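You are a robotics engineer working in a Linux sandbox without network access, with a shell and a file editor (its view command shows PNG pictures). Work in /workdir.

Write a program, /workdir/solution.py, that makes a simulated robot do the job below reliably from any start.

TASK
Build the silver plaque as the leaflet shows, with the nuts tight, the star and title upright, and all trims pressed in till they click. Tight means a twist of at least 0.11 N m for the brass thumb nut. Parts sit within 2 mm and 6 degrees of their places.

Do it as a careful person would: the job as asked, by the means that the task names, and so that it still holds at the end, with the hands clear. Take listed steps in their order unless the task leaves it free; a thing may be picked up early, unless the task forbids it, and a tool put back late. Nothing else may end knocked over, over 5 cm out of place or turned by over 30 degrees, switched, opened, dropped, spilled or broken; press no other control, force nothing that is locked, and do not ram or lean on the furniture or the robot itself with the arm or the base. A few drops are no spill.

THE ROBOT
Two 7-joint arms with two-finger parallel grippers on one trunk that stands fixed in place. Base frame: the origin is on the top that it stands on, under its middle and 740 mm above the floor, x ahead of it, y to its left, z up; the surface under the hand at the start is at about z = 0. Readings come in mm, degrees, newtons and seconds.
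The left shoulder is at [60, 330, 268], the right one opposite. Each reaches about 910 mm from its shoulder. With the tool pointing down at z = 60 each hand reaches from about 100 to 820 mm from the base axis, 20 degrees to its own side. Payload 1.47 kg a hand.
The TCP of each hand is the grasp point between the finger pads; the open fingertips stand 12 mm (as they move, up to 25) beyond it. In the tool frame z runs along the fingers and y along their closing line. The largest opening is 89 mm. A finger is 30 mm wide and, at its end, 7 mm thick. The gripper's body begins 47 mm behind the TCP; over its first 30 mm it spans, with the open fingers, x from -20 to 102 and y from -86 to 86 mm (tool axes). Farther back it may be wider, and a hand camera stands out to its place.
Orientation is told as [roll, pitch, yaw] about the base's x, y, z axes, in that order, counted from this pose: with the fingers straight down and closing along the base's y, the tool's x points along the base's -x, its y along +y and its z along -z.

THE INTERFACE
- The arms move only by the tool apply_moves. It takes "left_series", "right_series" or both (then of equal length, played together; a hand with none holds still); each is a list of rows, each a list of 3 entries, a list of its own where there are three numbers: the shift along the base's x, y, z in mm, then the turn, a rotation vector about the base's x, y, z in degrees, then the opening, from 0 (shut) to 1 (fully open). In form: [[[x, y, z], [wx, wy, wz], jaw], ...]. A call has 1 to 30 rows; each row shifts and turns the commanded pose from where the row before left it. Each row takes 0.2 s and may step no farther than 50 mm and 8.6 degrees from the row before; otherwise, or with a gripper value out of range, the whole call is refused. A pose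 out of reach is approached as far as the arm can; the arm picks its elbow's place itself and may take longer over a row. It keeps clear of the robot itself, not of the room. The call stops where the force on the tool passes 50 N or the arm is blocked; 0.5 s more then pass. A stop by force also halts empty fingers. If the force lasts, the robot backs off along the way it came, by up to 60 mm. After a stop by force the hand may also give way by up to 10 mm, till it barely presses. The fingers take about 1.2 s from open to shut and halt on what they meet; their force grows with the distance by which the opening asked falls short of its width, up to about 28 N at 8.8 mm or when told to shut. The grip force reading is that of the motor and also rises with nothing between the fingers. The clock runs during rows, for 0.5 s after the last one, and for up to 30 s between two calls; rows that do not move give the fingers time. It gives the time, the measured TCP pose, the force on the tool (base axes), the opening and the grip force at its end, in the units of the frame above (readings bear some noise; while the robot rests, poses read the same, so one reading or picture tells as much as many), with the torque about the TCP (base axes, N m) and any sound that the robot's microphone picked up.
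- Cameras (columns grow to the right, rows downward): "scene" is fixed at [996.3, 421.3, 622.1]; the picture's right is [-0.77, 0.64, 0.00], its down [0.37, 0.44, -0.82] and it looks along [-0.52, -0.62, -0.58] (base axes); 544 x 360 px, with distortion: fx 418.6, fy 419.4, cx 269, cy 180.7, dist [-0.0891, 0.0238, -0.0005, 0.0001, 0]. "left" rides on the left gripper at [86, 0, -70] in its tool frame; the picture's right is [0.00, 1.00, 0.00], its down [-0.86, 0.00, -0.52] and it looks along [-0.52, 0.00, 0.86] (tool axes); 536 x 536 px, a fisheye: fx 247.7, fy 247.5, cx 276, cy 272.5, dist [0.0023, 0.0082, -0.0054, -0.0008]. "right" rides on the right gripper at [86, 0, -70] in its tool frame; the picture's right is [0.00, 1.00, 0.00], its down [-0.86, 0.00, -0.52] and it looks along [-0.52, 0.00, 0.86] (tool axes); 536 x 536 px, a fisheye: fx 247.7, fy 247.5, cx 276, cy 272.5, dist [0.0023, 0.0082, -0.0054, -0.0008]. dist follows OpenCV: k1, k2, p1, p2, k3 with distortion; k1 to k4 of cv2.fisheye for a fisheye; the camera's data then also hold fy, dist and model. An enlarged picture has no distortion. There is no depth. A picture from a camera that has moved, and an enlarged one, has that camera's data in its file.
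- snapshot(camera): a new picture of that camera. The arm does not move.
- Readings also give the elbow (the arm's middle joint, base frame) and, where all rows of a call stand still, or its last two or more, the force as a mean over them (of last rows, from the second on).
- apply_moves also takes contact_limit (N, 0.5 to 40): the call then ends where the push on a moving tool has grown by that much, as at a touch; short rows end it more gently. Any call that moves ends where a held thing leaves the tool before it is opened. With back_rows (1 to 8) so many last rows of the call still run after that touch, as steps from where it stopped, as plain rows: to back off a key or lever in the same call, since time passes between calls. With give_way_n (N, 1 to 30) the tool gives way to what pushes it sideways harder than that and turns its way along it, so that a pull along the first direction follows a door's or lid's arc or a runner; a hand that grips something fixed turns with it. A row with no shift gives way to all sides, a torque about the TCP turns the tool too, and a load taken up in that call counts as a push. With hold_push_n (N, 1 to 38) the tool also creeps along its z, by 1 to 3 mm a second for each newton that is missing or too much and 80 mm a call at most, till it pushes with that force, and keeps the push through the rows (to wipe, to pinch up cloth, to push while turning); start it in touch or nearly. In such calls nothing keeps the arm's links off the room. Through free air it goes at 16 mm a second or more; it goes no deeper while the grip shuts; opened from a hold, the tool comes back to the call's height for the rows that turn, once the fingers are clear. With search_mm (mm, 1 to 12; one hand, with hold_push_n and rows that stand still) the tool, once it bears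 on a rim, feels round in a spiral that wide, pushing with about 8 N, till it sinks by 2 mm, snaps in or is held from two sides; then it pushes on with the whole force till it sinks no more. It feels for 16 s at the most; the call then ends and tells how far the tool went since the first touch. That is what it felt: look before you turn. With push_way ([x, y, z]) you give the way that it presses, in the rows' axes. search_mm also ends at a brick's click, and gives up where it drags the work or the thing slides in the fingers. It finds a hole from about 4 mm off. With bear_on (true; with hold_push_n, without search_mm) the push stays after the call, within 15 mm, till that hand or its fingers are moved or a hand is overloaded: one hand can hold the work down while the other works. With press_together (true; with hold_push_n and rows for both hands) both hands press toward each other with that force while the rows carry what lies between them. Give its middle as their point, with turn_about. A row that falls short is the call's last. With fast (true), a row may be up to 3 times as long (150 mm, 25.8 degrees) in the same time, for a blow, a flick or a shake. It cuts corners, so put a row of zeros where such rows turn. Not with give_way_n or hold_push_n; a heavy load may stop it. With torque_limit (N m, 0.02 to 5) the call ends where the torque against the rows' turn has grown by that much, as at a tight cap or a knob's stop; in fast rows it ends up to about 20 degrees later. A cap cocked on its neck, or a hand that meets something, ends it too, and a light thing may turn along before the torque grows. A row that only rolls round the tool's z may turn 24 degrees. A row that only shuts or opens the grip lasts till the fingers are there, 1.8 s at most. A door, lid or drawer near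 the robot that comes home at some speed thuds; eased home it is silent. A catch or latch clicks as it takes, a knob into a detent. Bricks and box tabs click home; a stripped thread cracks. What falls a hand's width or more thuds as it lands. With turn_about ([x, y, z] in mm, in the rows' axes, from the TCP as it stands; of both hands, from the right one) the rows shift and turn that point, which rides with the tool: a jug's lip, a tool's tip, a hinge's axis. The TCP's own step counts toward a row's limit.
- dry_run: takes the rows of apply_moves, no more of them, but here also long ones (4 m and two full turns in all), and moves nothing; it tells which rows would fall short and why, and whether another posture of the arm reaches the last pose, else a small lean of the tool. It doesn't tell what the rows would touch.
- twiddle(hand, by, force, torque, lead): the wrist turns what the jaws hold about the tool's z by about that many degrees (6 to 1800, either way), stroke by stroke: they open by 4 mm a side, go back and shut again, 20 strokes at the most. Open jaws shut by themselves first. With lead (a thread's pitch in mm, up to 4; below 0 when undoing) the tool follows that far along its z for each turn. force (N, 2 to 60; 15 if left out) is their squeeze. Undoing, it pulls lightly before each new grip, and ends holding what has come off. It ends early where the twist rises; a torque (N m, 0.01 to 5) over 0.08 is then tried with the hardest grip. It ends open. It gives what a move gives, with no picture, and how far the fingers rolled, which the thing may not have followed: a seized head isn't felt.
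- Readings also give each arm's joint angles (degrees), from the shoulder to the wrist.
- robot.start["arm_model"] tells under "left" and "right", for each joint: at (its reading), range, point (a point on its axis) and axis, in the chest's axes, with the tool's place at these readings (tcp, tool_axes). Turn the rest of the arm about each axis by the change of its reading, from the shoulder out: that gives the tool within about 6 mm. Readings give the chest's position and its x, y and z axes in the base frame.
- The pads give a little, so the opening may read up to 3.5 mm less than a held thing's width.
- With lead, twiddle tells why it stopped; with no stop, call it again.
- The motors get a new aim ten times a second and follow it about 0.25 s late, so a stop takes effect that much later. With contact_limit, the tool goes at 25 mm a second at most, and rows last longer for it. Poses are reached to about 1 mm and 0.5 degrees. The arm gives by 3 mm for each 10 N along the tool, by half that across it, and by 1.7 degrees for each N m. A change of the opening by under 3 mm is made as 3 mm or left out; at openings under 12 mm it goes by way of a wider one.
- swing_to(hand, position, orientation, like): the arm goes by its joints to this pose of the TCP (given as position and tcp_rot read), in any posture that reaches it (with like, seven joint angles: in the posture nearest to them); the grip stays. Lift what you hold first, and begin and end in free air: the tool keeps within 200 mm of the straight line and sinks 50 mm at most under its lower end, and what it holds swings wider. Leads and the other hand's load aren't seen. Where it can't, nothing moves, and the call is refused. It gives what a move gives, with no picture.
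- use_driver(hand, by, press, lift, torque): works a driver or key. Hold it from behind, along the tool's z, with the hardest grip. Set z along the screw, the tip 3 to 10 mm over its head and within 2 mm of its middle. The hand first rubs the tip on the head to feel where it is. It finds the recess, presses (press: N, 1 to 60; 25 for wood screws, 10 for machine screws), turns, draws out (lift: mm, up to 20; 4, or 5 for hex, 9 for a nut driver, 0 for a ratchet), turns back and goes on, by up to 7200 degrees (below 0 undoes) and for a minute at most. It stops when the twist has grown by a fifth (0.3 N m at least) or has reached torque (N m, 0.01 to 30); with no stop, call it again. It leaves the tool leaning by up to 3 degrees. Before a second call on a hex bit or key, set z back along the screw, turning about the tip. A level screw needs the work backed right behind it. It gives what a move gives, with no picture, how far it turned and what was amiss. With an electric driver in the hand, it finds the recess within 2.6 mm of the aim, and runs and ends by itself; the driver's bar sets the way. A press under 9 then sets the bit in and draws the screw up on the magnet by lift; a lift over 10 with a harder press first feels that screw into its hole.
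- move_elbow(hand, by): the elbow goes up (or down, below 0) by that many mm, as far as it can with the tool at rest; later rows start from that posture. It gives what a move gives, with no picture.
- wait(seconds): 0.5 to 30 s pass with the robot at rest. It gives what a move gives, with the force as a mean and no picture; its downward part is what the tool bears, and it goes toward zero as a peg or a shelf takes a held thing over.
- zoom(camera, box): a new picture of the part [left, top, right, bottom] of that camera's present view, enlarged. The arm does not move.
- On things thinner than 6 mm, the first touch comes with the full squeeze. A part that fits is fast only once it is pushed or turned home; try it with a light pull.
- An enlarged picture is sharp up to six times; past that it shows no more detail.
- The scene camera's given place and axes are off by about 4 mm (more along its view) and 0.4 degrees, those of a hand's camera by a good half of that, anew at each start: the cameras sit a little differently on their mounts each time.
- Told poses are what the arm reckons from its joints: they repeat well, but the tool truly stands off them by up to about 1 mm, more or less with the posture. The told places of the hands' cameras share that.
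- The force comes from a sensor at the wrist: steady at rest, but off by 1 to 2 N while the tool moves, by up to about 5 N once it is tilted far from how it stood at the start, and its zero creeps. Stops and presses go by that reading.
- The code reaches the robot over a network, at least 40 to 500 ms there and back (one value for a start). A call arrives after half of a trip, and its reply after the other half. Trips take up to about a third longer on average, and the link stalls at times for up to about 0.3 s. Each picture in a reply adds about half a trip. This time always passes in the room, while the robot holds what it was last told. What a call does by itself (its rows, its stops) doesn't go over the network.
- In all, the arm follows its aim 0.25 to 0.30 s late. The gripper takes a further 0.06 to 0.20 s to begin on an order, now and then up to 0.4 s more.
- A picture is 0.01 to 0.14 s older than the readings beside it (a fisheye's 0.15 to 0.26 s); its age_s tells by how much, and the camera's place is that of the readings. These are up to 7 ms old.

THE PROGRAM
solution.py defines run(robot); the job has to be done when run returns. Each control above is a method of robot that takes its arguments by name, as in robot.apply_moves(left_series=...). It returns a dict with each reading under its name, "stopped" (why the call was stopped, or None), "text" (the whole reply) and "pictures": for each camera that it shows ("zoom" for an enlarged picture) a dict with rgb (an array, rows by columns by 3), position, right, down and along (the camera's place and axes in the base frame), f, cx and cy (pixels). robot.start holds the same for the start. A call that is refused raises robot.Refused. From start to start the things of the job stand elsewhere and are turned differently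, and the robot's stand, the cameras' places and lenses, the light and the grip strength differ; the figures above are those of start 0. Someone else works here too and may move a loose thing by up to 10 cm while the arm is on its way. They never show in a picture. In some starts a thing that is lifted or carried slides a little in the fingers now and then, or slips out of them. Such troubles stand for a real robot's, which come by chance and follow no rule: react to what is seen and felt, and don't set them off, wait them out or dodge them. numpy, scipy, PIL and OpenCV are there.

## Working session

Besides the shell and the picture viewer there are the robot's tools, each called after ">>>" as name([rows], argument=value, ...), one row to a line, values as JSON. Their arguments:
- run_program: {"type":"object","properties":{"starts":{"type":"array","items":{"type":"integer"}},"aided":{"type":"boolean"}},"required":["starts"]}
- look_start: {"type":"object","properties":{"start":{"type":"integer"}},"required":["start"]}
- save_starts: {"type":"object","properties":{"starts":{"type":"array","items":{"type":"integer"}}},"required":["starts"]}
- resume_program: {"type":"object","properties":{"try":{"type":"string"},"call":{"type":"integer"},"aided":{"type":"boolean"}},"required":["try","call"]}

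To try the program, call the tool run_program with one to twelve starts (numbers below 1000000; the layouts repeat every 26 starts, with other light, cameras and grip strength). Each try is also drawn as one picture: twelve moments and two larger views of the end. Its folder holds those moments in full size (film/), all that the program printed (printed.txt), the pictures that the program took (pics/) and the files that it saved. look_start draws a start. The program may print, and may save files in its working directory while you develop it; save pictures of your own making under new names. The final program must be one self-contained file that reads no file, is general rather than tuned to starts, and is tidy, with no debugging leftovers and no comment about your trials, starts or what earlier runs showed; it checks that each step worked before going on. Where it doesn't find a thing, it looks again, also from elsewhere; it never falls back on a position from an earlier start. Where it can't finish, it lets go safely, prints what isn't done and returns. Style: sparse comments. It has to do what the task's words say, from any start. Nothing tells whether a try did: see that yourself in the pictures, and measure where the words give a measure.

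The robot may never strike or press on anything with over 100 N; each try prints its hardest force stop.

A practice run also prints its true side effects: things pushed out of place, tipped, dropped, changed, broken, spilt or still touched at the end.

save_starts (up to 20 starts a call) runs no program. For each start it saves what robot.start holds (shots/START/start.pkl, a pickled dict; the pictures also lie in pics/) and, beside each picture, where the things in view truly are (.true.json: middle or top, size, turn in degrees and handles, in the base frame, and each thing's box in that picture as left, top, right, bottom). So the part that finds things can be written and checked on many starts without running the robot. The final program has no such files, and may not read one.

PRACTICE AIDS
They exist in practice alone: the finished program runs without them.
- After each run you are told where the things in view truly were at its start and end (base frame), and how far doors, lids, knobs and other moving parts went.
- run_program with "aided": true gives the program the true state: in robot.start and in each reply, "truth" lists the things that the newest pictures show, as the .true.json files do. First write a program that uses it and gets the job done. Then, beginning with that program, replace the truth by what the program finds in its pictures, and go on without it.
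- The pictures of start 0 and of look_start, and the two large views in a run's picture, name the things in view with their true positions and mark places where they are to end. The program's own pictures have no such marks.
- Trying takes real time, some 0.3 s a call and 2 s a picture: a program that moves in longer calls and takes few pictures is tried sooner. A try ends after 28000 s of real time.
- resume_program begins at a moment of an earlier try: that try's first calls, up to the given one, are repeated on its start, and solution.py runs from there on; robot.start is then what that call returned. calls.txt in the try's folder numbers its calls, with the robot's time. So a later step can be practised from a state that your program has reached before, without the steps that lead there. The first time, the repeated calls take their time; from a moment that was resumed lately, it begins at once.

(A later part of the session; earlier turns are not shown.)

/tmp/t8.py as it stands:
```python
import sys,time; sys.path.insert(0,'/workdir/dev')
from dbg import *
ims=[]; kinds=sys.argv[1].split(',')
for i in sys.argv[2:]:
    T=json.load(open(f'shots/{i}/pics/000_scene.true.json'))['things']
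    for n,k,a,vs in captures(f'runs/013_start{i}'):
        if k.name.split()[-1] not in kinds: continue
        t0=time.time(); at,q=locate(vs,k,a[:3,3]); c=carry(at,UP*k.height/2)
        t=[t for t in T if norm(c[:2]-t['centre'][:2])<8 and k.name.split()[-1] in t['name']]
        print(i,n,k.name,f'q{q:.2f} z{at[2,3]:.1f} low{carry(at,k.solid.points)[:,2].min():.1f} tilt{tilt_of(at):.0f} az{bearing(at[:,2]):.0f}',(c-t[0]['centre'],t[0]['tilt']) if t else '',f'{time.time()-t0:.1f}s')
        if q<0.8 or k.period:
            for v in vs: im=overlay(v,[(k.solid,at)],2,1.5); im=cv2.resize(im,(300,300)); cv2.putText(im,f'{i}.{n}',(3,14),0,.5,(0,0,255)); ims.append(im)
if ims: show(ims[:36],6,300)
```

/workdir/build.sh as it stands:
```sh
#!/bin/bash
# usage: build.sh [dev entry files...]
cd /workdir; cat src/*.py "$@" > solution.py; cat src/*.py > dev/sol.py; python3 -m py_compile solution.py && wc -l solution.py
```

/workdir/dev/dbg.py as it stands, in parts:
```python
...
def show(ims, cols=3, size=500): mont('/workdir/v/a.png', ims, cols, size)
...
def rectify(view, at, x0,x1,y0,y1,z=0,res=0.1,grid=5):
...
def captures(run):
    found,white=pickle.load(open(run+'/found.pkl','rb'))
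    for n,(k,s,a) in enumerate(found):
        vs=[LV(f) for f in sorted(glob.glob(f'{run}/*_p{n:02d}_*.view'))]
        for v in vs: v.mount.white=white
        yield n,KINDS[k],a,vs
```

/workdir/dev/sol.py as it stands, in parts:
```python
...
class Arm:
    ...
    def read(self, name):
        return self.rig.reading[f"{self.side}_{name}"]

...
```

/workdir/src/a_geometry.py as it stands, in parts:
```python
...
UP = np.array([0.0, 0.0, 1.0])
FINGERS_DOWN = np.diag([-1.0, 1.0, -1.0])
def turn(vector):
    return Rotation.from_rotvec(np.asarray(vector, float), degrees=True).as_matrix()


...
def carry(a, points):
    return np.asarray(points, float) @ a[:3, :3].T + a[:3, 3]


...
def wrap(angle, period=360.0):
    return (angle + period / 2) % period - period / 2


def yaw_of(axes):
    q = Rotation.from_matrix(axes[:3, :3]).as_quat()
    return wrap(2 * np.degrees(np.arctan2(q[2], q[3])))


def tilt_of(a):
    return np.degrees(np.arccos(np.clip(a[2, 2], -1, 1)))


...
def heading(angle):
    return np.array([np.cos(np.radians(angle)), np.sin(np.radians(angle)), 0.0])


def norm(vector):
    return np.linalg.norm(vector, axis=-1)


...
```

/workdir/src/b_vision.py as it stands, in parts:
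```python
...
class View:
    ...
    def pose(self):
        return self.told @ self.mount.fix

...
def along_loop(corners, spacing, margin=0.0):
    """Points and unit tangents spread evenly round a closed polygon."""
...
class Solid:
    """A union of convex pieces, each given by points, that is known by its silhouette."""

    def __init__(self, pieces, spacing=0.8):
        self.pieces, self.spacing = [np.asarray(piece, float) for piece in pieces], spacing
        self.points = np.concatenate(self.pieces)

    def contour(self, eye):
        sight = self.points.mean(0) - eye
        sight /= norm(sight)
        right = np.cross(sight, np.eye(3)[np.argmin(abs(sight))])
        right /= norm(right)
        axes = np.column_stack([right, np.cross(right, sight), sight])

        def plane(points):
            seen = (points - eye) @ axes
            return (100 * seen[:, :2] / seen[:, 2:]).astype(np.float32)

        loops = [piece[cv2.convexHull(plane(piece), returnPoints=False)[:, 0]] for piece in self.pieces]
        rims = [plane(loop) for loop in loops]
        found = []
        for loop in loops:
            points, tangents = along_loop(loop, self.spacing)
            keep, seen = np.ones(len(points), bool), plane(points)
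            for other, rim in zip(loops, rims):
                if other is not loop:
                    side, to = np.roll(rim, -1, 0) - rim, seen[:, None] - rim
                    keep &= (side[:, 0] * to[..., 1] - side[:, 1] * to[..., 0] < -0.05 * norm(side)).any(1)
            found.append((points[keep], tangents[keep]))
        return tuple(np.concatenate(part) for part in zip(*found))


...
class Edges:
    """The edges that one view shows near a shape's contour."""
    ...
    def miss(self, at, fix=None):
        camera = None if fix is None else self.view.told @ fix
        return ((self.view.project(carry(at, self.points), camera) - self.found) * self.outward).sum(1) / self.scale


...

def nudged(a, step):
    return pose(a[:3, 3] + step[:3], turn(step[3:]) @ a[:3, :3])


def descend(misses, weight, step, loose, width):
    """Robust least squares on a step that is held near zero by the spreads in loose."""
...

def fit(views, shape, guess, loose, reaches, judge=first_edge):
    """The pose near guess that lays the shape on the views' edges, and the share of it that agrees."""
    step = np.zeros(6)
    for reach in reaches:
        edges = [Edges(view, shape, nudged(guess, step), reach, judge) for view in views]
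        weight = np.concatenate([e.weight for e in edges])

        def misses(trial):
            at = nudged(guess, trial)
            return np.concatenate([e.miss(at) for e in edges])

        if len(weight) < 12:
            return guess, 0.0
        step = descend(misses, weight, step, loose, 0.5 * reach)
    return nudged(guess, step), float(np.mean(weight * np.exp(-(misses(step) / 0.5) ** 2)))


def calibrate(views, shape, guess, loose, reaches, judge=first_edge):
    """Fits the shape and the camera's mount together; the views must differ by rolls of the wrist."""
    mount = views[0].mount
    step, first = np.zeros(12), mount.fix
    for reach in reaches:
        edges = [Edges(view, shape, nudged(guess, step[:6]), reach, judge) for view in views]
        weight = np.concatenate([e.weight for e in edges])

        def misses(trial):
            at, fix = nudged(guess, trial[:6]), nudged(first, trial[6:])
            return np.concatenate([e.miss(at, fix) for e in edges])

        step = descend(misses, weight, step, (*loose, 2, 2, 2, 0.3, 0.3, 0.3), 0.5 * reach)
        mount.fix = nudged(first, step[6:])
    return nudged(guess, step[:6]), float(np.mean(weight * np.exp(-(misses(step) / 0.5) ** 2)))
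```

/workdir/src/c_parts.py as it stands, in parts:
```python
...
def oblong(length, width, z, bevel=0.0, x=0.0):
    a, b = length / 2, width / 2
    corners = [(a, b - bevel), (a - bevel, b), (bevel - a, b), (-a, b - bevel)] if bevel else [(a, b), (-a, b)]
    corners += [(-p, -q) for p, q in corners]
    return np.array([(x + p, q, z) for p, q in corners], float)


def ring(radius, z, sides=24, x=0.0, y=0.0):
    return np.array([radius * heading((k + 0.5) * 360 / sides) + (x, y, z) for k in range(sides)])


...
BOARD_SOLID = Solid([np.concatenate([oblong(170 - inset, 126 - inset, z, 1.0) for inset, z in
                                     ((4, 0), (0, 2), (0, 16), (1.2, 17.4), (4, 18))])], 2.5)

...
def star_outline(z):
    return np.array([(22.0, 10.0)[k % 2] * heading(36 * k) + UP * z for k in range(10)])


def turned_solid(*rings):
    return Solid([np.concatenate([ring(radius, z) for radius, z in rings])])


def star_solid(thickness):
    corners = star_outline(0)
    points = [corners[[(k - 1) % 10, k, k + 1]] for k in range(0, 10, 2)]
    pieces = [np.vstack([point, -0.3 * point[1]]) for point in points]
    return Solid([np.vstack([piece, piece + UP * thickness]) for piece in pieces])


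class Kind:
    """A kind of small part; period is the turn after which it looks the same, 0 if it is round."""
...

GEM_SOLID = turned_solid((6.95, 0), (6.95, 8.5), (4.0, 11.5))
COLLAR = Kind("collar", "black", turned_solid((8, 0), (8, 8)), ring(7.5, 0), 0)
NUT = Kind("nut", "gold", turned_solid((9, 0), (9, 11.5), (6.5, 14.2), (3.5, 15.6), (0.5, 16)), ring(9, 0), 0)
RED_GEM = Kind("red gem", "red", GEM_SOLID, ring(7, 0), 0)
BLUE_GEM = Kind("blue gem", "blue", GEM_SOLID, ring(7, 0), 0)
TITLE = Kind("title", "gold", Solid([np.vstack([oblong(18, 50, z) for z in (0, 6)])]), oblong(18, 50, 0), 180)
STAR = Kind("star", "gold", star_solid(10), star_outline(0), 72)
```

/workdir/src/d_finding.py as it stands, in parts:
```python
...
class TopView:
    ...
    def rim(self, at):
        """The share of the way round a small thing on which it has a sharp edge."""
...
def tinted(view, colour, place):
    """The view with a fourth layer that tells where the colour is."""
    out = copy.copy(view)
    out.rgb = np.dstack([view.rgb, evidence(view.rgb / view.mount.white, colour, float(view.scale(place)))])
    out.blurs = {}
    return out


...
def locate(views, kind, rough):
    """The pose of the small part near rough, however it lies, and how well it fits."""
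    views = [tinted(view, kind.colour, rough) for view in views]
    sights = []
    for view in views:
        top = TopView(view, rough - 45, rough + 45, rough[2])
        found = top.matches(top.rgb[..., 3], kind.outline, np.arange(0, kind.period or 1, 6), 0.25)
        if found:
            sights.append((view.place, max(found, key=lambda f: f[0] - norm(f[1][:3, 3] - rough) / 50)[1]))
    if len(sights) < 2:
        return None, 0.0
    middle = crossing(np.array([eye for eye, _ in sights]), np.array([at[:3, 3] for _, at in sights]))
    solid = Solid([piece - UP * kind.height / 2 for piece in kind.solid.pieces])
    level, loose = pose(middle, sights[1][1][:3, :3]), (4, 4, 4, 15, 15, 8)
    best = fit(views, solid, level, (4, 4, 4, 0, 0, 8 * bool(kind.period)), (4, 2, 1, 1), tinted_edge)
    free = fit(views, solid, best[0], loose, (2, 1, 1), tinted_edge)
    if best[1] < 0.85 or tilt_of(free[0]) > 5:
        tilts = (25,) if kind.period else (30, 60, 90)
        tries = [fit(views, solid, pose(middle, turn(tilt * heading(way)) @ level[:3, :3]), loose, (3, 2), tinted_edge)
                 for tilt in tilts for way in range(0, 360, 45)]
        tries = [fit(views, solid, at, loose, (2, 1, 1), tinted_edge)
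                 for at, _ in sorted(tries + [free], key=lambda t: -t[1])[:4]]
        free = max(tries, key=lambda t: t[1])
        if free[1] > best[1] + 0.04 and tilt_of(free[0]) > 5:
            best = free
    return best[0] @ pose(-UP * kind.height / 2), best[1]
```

```bash
cd /workdir; python3 - <<'E'
s=open('/workdir/src/c_parts.py').read()
s=s.replace("(22.0, 10.0)[k % 2]","(21.8, 10.6)[k % 2]").replace("star_solid(10)","star_solid(10.7)")
s=s.replace("turned_solid((6.95, 0), (6.95, 8.5), (4.0, 11.5))","turned_solid((6.9, 0), (6.9, 8.2), (4.1, 11.0))")
s=s.replace("turned_solid((8, 0), (8, 8))","turned_solid((7.9, 0), (7.9, 8))")
s=s.replace("turned_solid((9, 0), (9, 11.5), (6.5, 14.2), (3.5, 15.6), (0.5, 16))","turned_solid((8.9, 0), (8.9, 11.8), (7, 14.1), (3.5, 15.6), (0.5, 16))")
s=s.replace('''TITLE = Kind("title", "gold", Solid([np.vstack([oblong(18, 50, z) for z in (0, 6)])]), oblong(18, 50, 0), 180)''','''TITLE_SOLID = Solid([np.vstack([oblong(17 - inset, 46 - inset, z, 0.5)
                                for inset, z in ((1, 0), (0, 0.5), (0, 7.5), (1, 8))])])
TITLE = Kind("title", "gold", TITLE_SOLID, oblong(18, 46, 0), 180)''')
open('/workdir/src/c_parts.py','w').write(s)
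E
./build.sh; sed -i 's/if q<0.8 or k.period:/if q<0.6:/' /tmp/t8.py; python3 /tmp/t8.py title,gem,nut,collar 2 5 9 12 23 17 | sed 's/array//'
```

```text
691 solution.py
2 0 collar q0.85 z5.9 low5.9 tilt0 az0 (([-0.12, -0.7 , -0.07]), 0) 0.1s
2 1 blue gem q0.81 z10.1 low10.1 tilt0 az0  0.5s
2 2 red gem q0.72 z10.3 low10.3 tilt0 az0  0.5s
2 3 nut q0.79 z0.3 low0.3 tilt0 az0 (([ 0.42, -1.05,  0.32]), 0) 0.5s
2 4 nut q0.65 z-0.0 low-0.0 tilt0 az0 (([-0.02, -0.35, -0.  ]), 0) 0.5s
2 5 nut q0.48 z5.7 low5.7 tilt0 az0 (([-0.19, -0.45, -0.25]), 0) 0.5s
2 6 collar q0.81 z5.7 low5.7 tilt0 az0 (([-0.22, -0.89, -0.25]), 0) 0.5s
2 7 title q0.76 z4.7 low-0.1 tilt33 az74  0.6s
2 9 nut q0.61 z6.1 low6.1 tilt0 az0 (([-0.03, -0.54,  0.14]), 0) 0.6s
2 10 blue gem q0.66 z9.0 low9.0 tilt0 az0 (([-0.03, -0.7 ,  0.5 ]), 180) 0.5s
2 11 collar q0.74 z5.1 low0.9 tilt32 az-49 (([ 0.29, -0.25,  0.5 ]), 33) 0.5s
2 12 collar q0.57 z-0.0 low-0.0 tilt0 az0 (([-0.06, -0.37, -0.02]), 0) 0.5s
5 0 blue gem q0.72 z9.8 low9.8 tilt0 az0 (([-0.28, -0.17,  1.35]), 0) 0.5s
5 2 blue gem q0.79 z9.8 low9.8 tilt0 az0  0.5s
5 3 red gem q0.66 z9.4 low9.4 tilt0 az0  0.5s
5 4 nut q0.84 z7.3 low-1.6 tilt87 az-8 (([-0.41,  0.28, -1.22]), 89) 0.5s
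5 5 nut q0.72 z2.6 low-0.5 tilt21 az179 (([-0.56, -0.3 , -0.92]), 21) 0.5s
5 6 nut q0.66 z-0.9 low-0.9 tilt0 az0 (([-0.21,  0.1 , -0.92]), 0) 0.5s
5 7 collar q0.70 z2.5 low-0.5 tilt23 az-82 (([-0.42,  0.  , -0.77]), 28) 0.5s
5 8 title q0.82 z10.7 low10.7 tilt0 az0  0.5s
5 9 collar q0.68 z4.8 low4.8 tilt0 az0 (([-0.78, -0.19, -1.18]), 0) 0.5s
5 10 nut q0.67 z5.0 low5.0 tilt0 az0 (([-0.32,  0.39, -1.03]), 0) 0.5s
5 11 collar q0.57 z0.2 low0.2 tilt0 az0 (([-0.02,  0.4 ,  0.22]), 0) 0.5s
5 12 collar q0.50 z7.0 low-1.6 tilt95 az-6 (([-0.9, -0.3, -0.4]), 90) 0.5s
9 1 nut q0.63 z0.8 low0.8 tilt0 az0 (([-0.77, -0.81,  0.76]), 0) 0.5s
9 2 collar q0.77 z5.9 low5.9 tilt0 az0 (([-0.48, -0.78, -0.07]), 0) 0.5s
9 3 blue gem q0.75 z3.2 low3.2 tilt0 az0 (([-0.36, -0.87,  0.75]), 180) 0.5s
9 4 nut q0.69 z4.2 low0.2 tilt27 az176 (([-0.47, -0.47,  0.34]), 26) 0.5s
9 5 title q0.70 z11.5 low11.5 tilt0 az0  0.5s
9 6 red gem q0.69 z10.8 low10.8 tilt0 az0  0.5s
9 7 nut q0.59 z0.5 low0.5 tilt0 az0 (([-0.76, -0.25,  0.46]), 0) 0.5s
9 8 collar q0.81 z6.4 low6.4 tilt0 az0 (([-0.34, -0.5 ,  0.42]), 0) 0.5s
9 9 blue gem q0.73 z9.1 low9.1 tilt0 az0  0.5s
9 10 nut q0.68 z6.6 low6.6 tilt0 az0 (([-0.42, -0.54,  0.57]), 0) 0.5s
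9 11 collar q0.73 z6.5 low6.5 tilt0 az0 (([-0.27, -0.57,  0.48]), 0) 0.5s
9 12 collar q0.60 z6.4 low5.1 tilt9 az-143 (([-0.66, -0.35,  0.31]), 0) 0.5s
12 0 collar q0.80 z5.0 low5.0 tilt0 az0 (([ 0.49,  0.56, -0.95]), 0) 0.5s
12 1 blue gem q0.87 z3.5 low3.5 tilt0 az0  0.1s
12 2 collar q0.80 z5.8 low5.8 tilt0 az0 (([ 0.76,  0.41, -0.19]), 0) 0.5s
12 3 blue gem q0.94 z4.3 low4.3 tilt0 az0 (([1.34, 0.34, 1.78]), 0) 0.1s
12 4 collar q0.68 z5.4 low-0.1 tilt44 az-91 (([1.06, 0.79, 0.25]), 44) 0.5s
12 5 nut q0.68 z0.4 low0.4 tilt0 az0 (([1.46, 0.17, 0.4 ]), 0) 0.5s
12 6 nut q0.67 z5.9 low5.9 tilt0 az0 (([ 0.86,  0.57, -0.11]), 0) 0.5s
12 7 nut q0.66 z6.1 low6.1 tilt0 az0 (([0.73, 0.45, 0.09]), 0) 0.5s
12 8 title q0.60 z10.1 low10.1 tilt0 az0  0.5s
12 9 red gem q0.81 z6.8 low-0.1 tilt89 az-98  0.5s
12 11 nut q0.63 z5.9 low5.9 tilt0 az0 (([ 0.68,  0.39, -0.08]), 0) 0.5s
12 12 collar q0.86 z5.6 low5.6 tilt0 az0 (([ 0.86, -0.58, -0.42]), 0) 0.1s
23 0 blue gem q0.62 z13.0 low7.7 tilt50 az-3 (([ 1.64, -0.21,  2.48]), 0) 0.5s
23 1 blue gem q0.63 z11.6 low11.6 tilt0 az0  0.4s
23 3 nut q0.46 z6.4 low6.4 tilt0 az0 (([0.68, 0.35, 0.43]), 0) 0.5s
23 4 nut q0.55 z1.3 low1.3 tilt0 az0 (([ 1.16, -0.01,  1.31]), 0) 0.5s
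23 5 title q0.62 z8.3 low2.1 tilt17 az4  0.5s
23 6 collar q0.61 z6.8 low5.7 tilt8 az-14 (([0.69, 0.36, 0.74]), 0) 0.5s
23 7 nut q0.51 z6.9 low5.9 tilt7 az-140 (([0.35, 0.24, 0.88]), 0) 0.5s
23 8 red gem q0.54 z3.6 low2.7 tilt7 az-10  0.4s
23 9 collar q0.64 z6.6 low5.2 tilt11 az-41 (([0.76, 0.37, 0.56]), 0) 0.4s
23 10 nut q0.66 z9.5 low0.5 tilt91 az-86 (([1.01, 0.6 , 0.41]), 89) 0.5s
23 11 collar q0.44 z0.8 low0.8 tilt0 az0 (([0.19, 0.48, 0.84]), 0) 0.5s
23 12 collar q0.63 z6.9 low5.9 tilt7 az2 (([0.8 , 0.52, 0.86]), 0) 0.5s
17 0 blue gem q0.72 z4.0 low4.0 tilt0 az0 (([ 0.39, -0.11,  1.53]), 0) 0.4s
17 1 collar q0.77 z5.6 low5.6 tilt0 az0 (([-0.1 , -0.55, -0.44]), 0) 0.5s
17 2 collar q0.77 z5.4 low5.4 tilt0 az0 (([-0.16, -0.68, -0.6 ]), 0) 0.4s
17 3 nut q0.58 z-0.1 low-1.1 tilt6 az-108 (([-0.16, -0.43, -0.16]), 0) 0.4s
17 4 blue gem q0.79 z10.0 low10.0 tilt0 az0  0.4s
17 5 red gem q0.63 z9.7 low9.7 tilt0 az0  0.4s
17 6 title q0.69 z9.6 low8.1 tilt9 az22  0.5s
17 7 collar q0.67 z2.7 low-0.4 tilt23 az-78 (([-0.23, -0.31, -0.6 ]), 25) 0.5s
17 8 nut q0.67 z3.1 low-0.9 tilt27 az8 (([-0.59,  0.05, -0.75]), 23) 0.5s
17 9 nut q0.63 z0.1 low0.1 tilt0 az0 (([-0.48, -0.84,  0.11]), 0) 0.5s
17 10 nut q0.58 z5.2 low5.2 tilt0 az0 (([-0.4 , -0.67, -0.81]), 0) 0.5s
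17 12 collar q0.46 z4.3 low-0.5 tilt38 az129 (([-1.19, -0.12,  3.47]), 0) 0.5s
```

View /workdir/v/a.png

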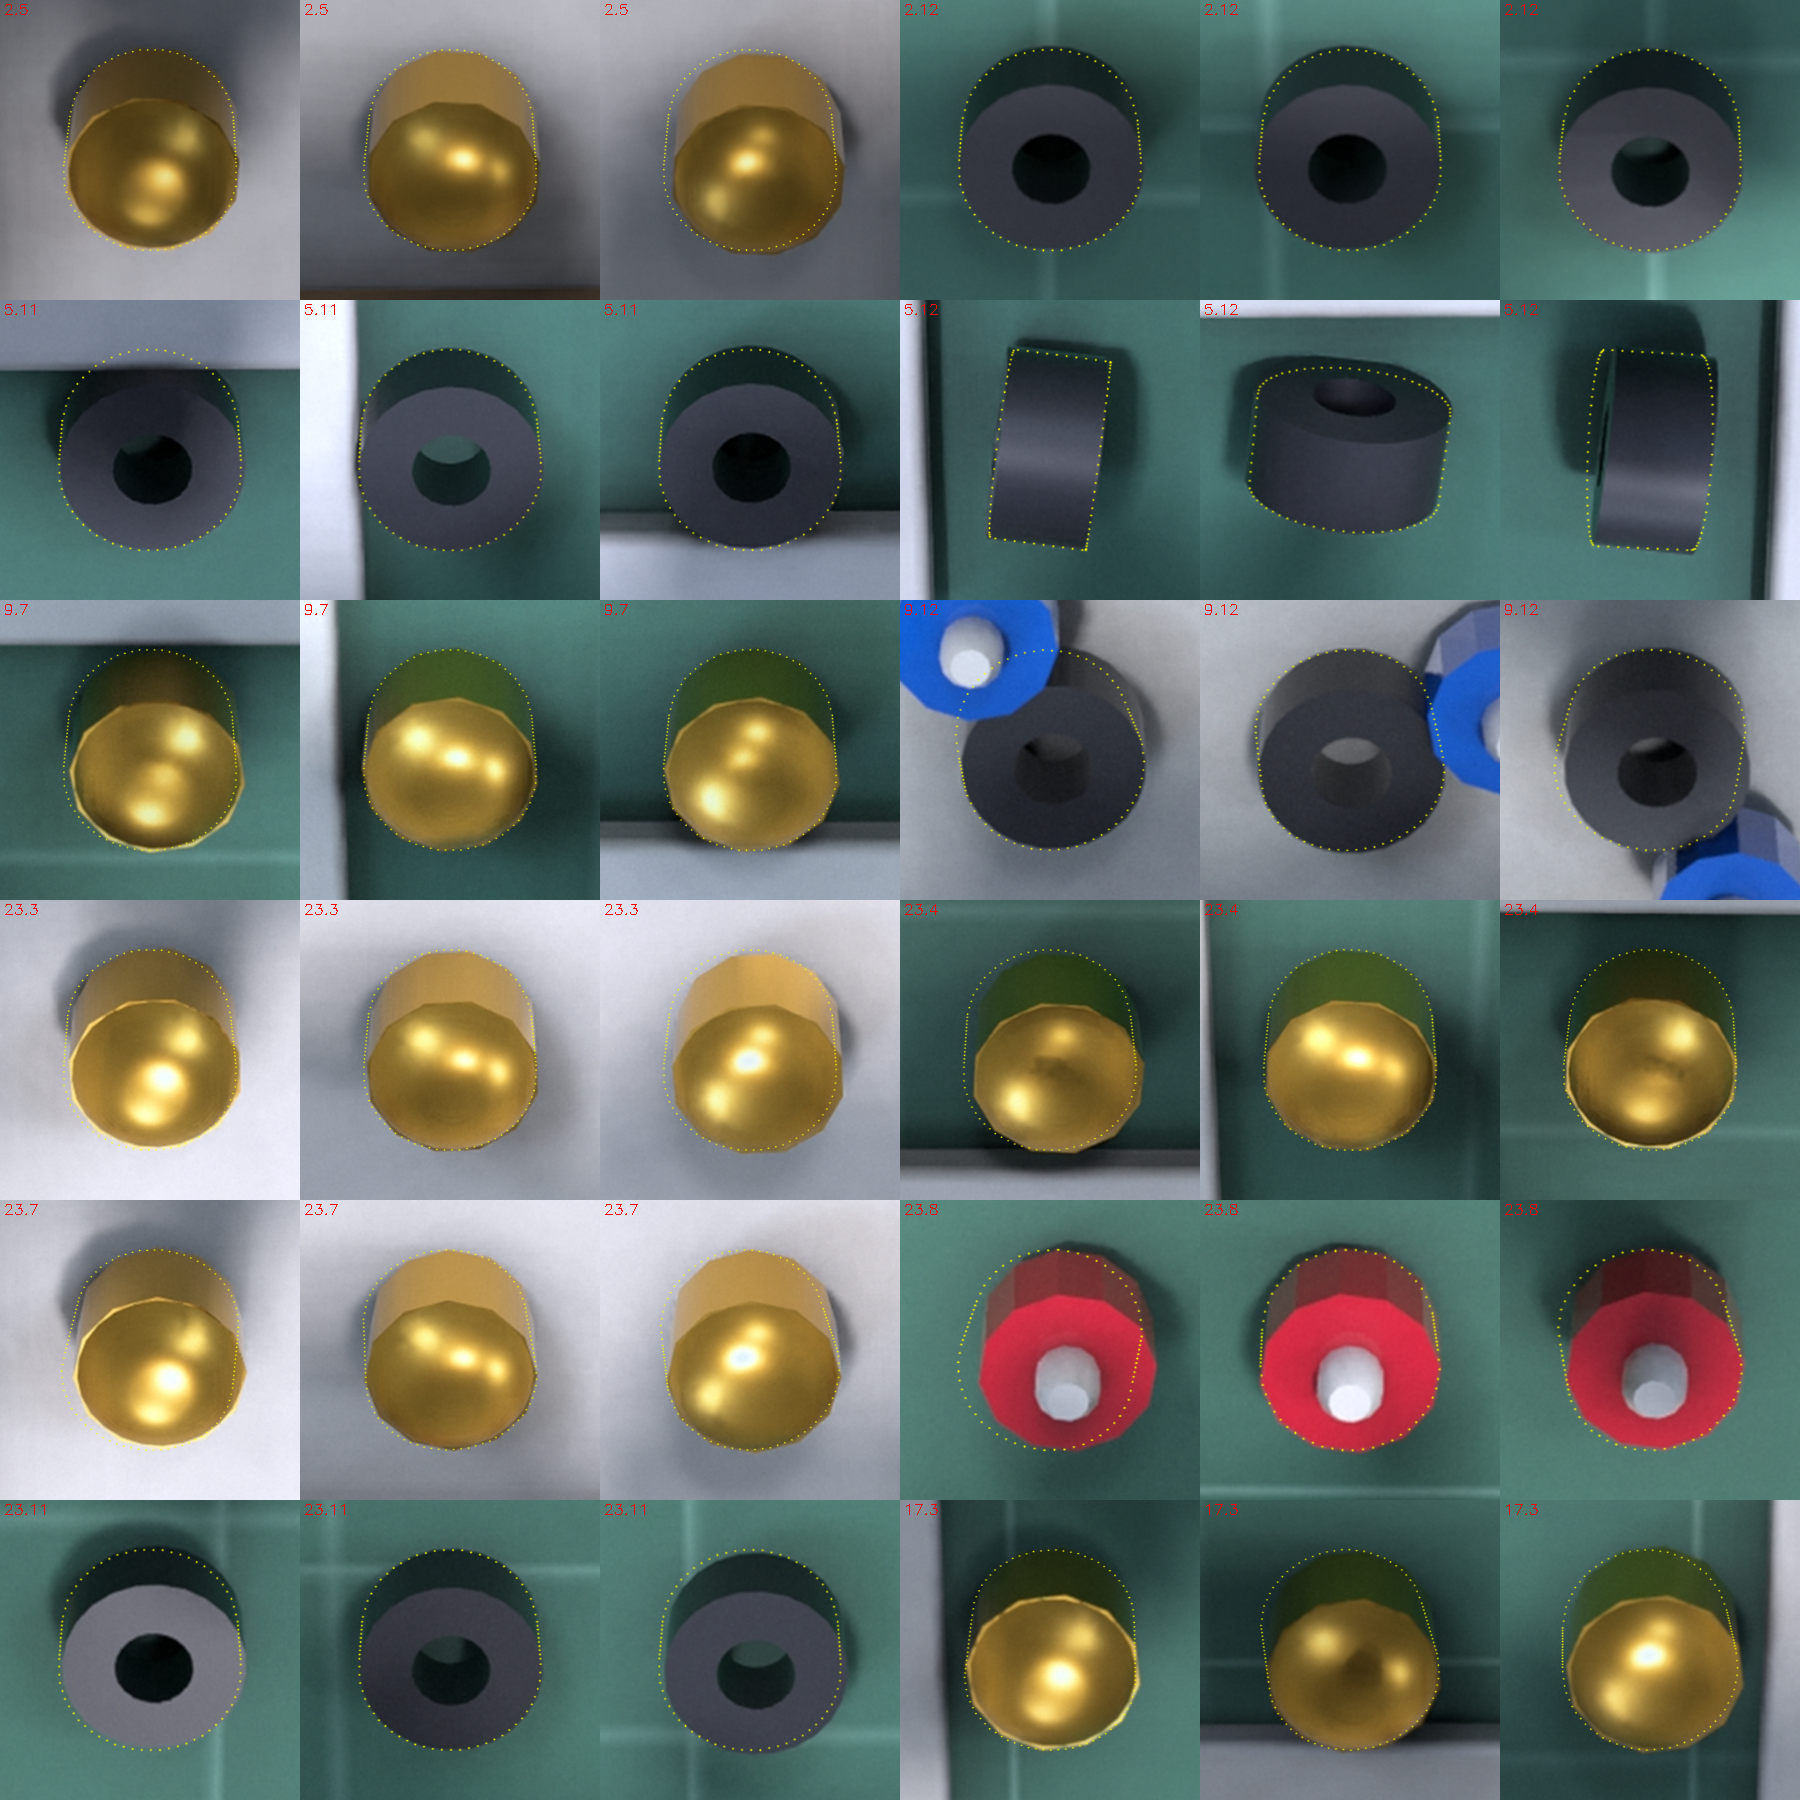

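```bash
cd /workdir; python3 - <<'E'
s=open('/workdir/src/b_vision.py').read()
s=s.replace('''    """A union of convex pieces, each given by points, that is known by its silhouette."""

    def __init__(self, pieces, spacing=0.8):
        self.pieces, self.spacing = [np.asarray(piece, float) for piece in pieces], spacing
        self.points = np.concatenate(self.pieces)
''','''    """A union of convex pieces, each given by points, with level loops that show from above or from below."""

    def __init__(self, pieces, above=(), below=(), spacing=0.8):
        self.pieces, self.spacing = [np.asarray(piece, float) for piece in pieces], spacing
        self.points = np.concatenate(self.pieces)
        self.rims = [(side, along_loop(loop[::side], spacing)) for side, loops in ((1, above), (-1, below))
                     for loop in loops]
''')
s=s.replace('''        found = []
        for loop in loops:
            points, tangents = along_loop(loop, self.spacing)''','''        found = [rim for side, rim in self.rims if side * (eye[2] - rim[0][0, 2]) > 0.25 * norm(eye)]
        for loop in loops:
            points, tangents = along_loop(loop, self.spacing)''')
s=s.replace("rims = [plane(loop) for loop in loops]","hulls = [plane(loop) for loop in loops]").replace('''            for other, rim in zip(loops, rims):
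                if other is not loop:
                    side, to = np.roll(rim, -1, 0) - rim, seen[:, None] - rim''','''            for other, hull in zip(loops, hulls):
                if other is not loop:
                    side, to = np.roll(hull, -1, 0) - hull, seen[:, None] - hull''')
s=s.replace('''def nudged(a, step):
    return pose(a[:3, 3] + step[:3], turn(step[3:]) @ a[:3, :3])
''','''def nudged(a, step, middle=np.zeros(3)):
    axes = turn(step[3:]) @ a[:3, :3]
    return pose(carry(a, middle) + step[:3] - axes @ middle, axes)
''')
a=s.index("def fit(views"); b=s.index("def calibrate(")
s=s[:a]+'''def fit(views, shape, guess, loose, reaches, judge=first_edge):
    """The pose near guess that lays the shape on the views' edges, and the share of it that agrees."""
    step, middle = np.zeros(6), UP * shape.points[:, 2].mean()
    for reach in reaches:
        edges = [Edges(view, shape, nudged(guess, step, middle), reach, judge) for view in views]
        weight = np.concatenate([e.weight for e in edges])

        def misses(trial):
            at = nudged(guess, trial, middle)
            return np.concatenate([e.miss(at) for e in edges])

        if len(weight) < 12:
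            return guess, 0.0
        step = descend(misses, weight, step, loose, 0.5 * reach)
    return nudged(guess, step, middle), float(np.mean(weight * np.exp(-(misses(step) / 0.5) ** 2)))


'''+s[b:]
open('/workdir/src/b_vision.py','w').write(s)
s=open('/workdir/src/c_parts.py').read()
s=s.replace("((4, 0), (0, 2), (0, 16), (1.2, 17.4), (4, 18))])], 2.5)","((4, 0), (0, 2), (0, 17), (1.6, 19), (6, 20))])], spacing=2.5)")
a=s.index("def turned_solid")
s=s[:a]+'''def rings(*sizes):
    return [ring(radius, z) for radius, z in sizes]


def star_solid(thickness):
    corners = star_outline(0)
    points = [np.vstack([corners[[k - 1, k, k + 1]], -0.3 * corners[k]]) for k in range(0, 10, 2)]
    return Solid([np.vstack([point, point + UP * thickness]) for point in points],
                 [corners + UP * thickness], [corners, ring(2.7, 0)[::-1]])


class Kind:
    """A kind of small part; period is the turn after which it looks the same, 0 if it is round."""

    def __init__(self, name, colour, solid, outline, period):
        self.name, self.colour, self.solid, self.outline, self.period = name, colour, solid, outline, period
        self.height = solid.points[:, 2].max()
        self.middle = UP * self.height / 2


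COLLAR_SOLID = Solid([np.vstack(rings((7.9, 0), (7.9, 8)))], [ring(7.9, 8), ring(3.4, 8)[::-1]],
                     [ring(7.9, 0), ring(3.4, 0)[::-1]])
NUT_SOLID = Solid([np.vstack(rings((8.9, 0), (8.9, 11.8), (7, 14.1), (3.5, 15.6), (0.5, 16)))], [ring(8.8, 11.9)],
                  [ring(8.9, 0), ring(3.1, 0)[::-1]])
GEM_SOLID = Solid([np.vstack(rings((6.9, 0), (6.9, 8.2), (4.1, 11)))], rings((6.9, 8.2), (4.1, 11)), [ring(6.9, 0)])
TITLE_SOLID = Solid([np.vstack([oblong(17 - inset, 46 - inset, z, 0.5) for inset, z in
                                ((1, 0), (0, 0.5), (0, 7.5), (1, 8))])], [oblong(14.0, 43.0, 8)])
COLLAR = Kind("collar", "black", COLLAR_SOLID, ring(7.5, 0), 0)
NUT = Kind("nut", "gold", NUT_SOLID, ring(9, 0), 0)
RED_GEM = Kind("red gem", "red", GEM_SOLID, ring(7, 0), 0)
BLUE_GEM = Kind("blue gem", "blue", GEM_SOLID, ring(7, 0), 0)
TITLE = Kind("title", "gold", TITLE_SOLID, oblong(18, 46, 0), 180)
STAR = Kind("star", "gold", star_solid(10.7), star_outline(0), 72)
'''
open('/workdir/src/c_parts.py','w').write(s)
s=open('/workdir/src/d_finding.py').read()
a=s.index("    solid = Solid([piece - UP")
s=s[:a]+'''    level, loose = sights[1][1][:3, :3], (4, 4, 4, 15, 15, 8)

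    def tried(axes, spreads, reaches):
        return fit(views, kind.solid, pose(middle - axes @ kind.middle, axes), spreads, reaches, tinted_edge)

    best = tried(level, (4, 4, 4, 0, 0, 8 * bool(kind.period)), (4, 2, 1, 1))
    tilts = (25,) if kind.period else (30, 65) if kind is COLLAR else (30, 90, 135)
    tries = [tried(turn(tilt * heading(way)) @ level, loose, (3, 2)) for tilt in tilts for way in range(0, 360, 45)]
    tries = [fit(views, kind.solid, at, loose, (2, 1, 1), tinted_edge)
             for at, _ in sorted(tries, key=lambda t: -t[1])[:4] + [best]]
    free = max(tries, key=lambda t: t[1])
    if free[1] > best[1] + 0.04 and tilt_of(free[0]) > 5:
        best = free
    return best
'''
open('/workdir/src/d_finding.py','w').write(s)
E
./build.sh
cat > /tmp/t10.py <<'E'
import sys,time; sys.path.insert(0,'/workdir/dev')
from dbg import *
ims=[]
for i in (2,5,9,12,23,17):
    res={0:[],1:[]}
    for n,k,a,vs in captures(f'runs/013_start{i}'):
        if k is TITLE:
            at,q=locate(vs,k,a[:3,3]); ims+=[rectify(v,at,-11,11,-26,26,8,.08,1) for v in vs[:1]]
        if k.period: continue
        at,q=locate(vs,k,a[:3,3])
        if tilt_of(at)>0: continue
        r=[]
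        for v in vs:
            b,_=fit([tinted(v,k.colour,at[:3,3])],k.solid,at,(2,2,0,0,0,0),(1.5,1,1),tinted_edge)
            d=v.tool[:3,:3].T@(b[:3,3]-at[:3,3]); r+=[d[0],d[1],wrap(yaw_of(v.tool[:3,:3]@FINGERS_DOWN),90)]
        res[n%2].append(r)
    for o in (0,1): print(i,'up ' if o==0 else 'dn ',np.mean(res[o],0),np.std(res[o],0)[[1,4,7]])
show(ims,6,275)
E
python3 /tmp/t10.py
```

```text
699 solution.py
2 up  [ 0.02  0.14  0.04 -0.   -0.03  0.13 -0.03  0.21  0.09] [0.12 0.11 0.26]
2 dn  [ 0.02  0.1   0.01  0.08  0.03 -0.11 -0.18  0.31 -0.01] [0.17 0.14 0.32]
5 up  [ 0.09  0.05  0.03  0.23 -0.14  0.06 -0.04 -0.03  0.1 ] [0.08 0.17 0.12]
5 dn  [-0.12  0.21 -0.05  0.06 -0.23 -0.15  0.13  0.22 -0.09] [0.07 0.15 0.07]
9 up  [-0.03  0.11  0.06 -0.06  0.1   0.01  0.07  0.37  0.03] [0.07 0.07 0.24]
9 dn  [ 0.11  0.43  0.05 -0.01  0.1   0.03 -0.09  0.3   0.01] [0.15 0.08 0.06]
12 up  [ 0.05  0.01 -0.07 -0.04 -0.01 -0.19  0.03  0.05 -0.  ] [0.02 0.11 0.08]
12 dn  [ 0.04 -0.01 -0.03  0.05  0.14  0.04 -0.1   0.03 -0.03] [0.03 0.15 0.04]
23 up  [-0.28  1.    0.05 -0.08  0.12  0.16  0.18  0.36  0.17] [0.22 0.04 0.18]
23 dn  [ 0.31  0.48  0.06 -0.04  0.22  0.18 -0.4   0.63  0.08] [0.21 0.1  0.11]
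17 up  [-0.07  0.17  0.09 -0.13  0.23  0.03  0.15  0.29  0.11] [0.16 0.25 0.24]
17 dn  [ 0.15  0.35 -0.01 -0.01  0.2  -0.07 -0.14  0.27  0.09] [0.18 0.13 0.14]
```

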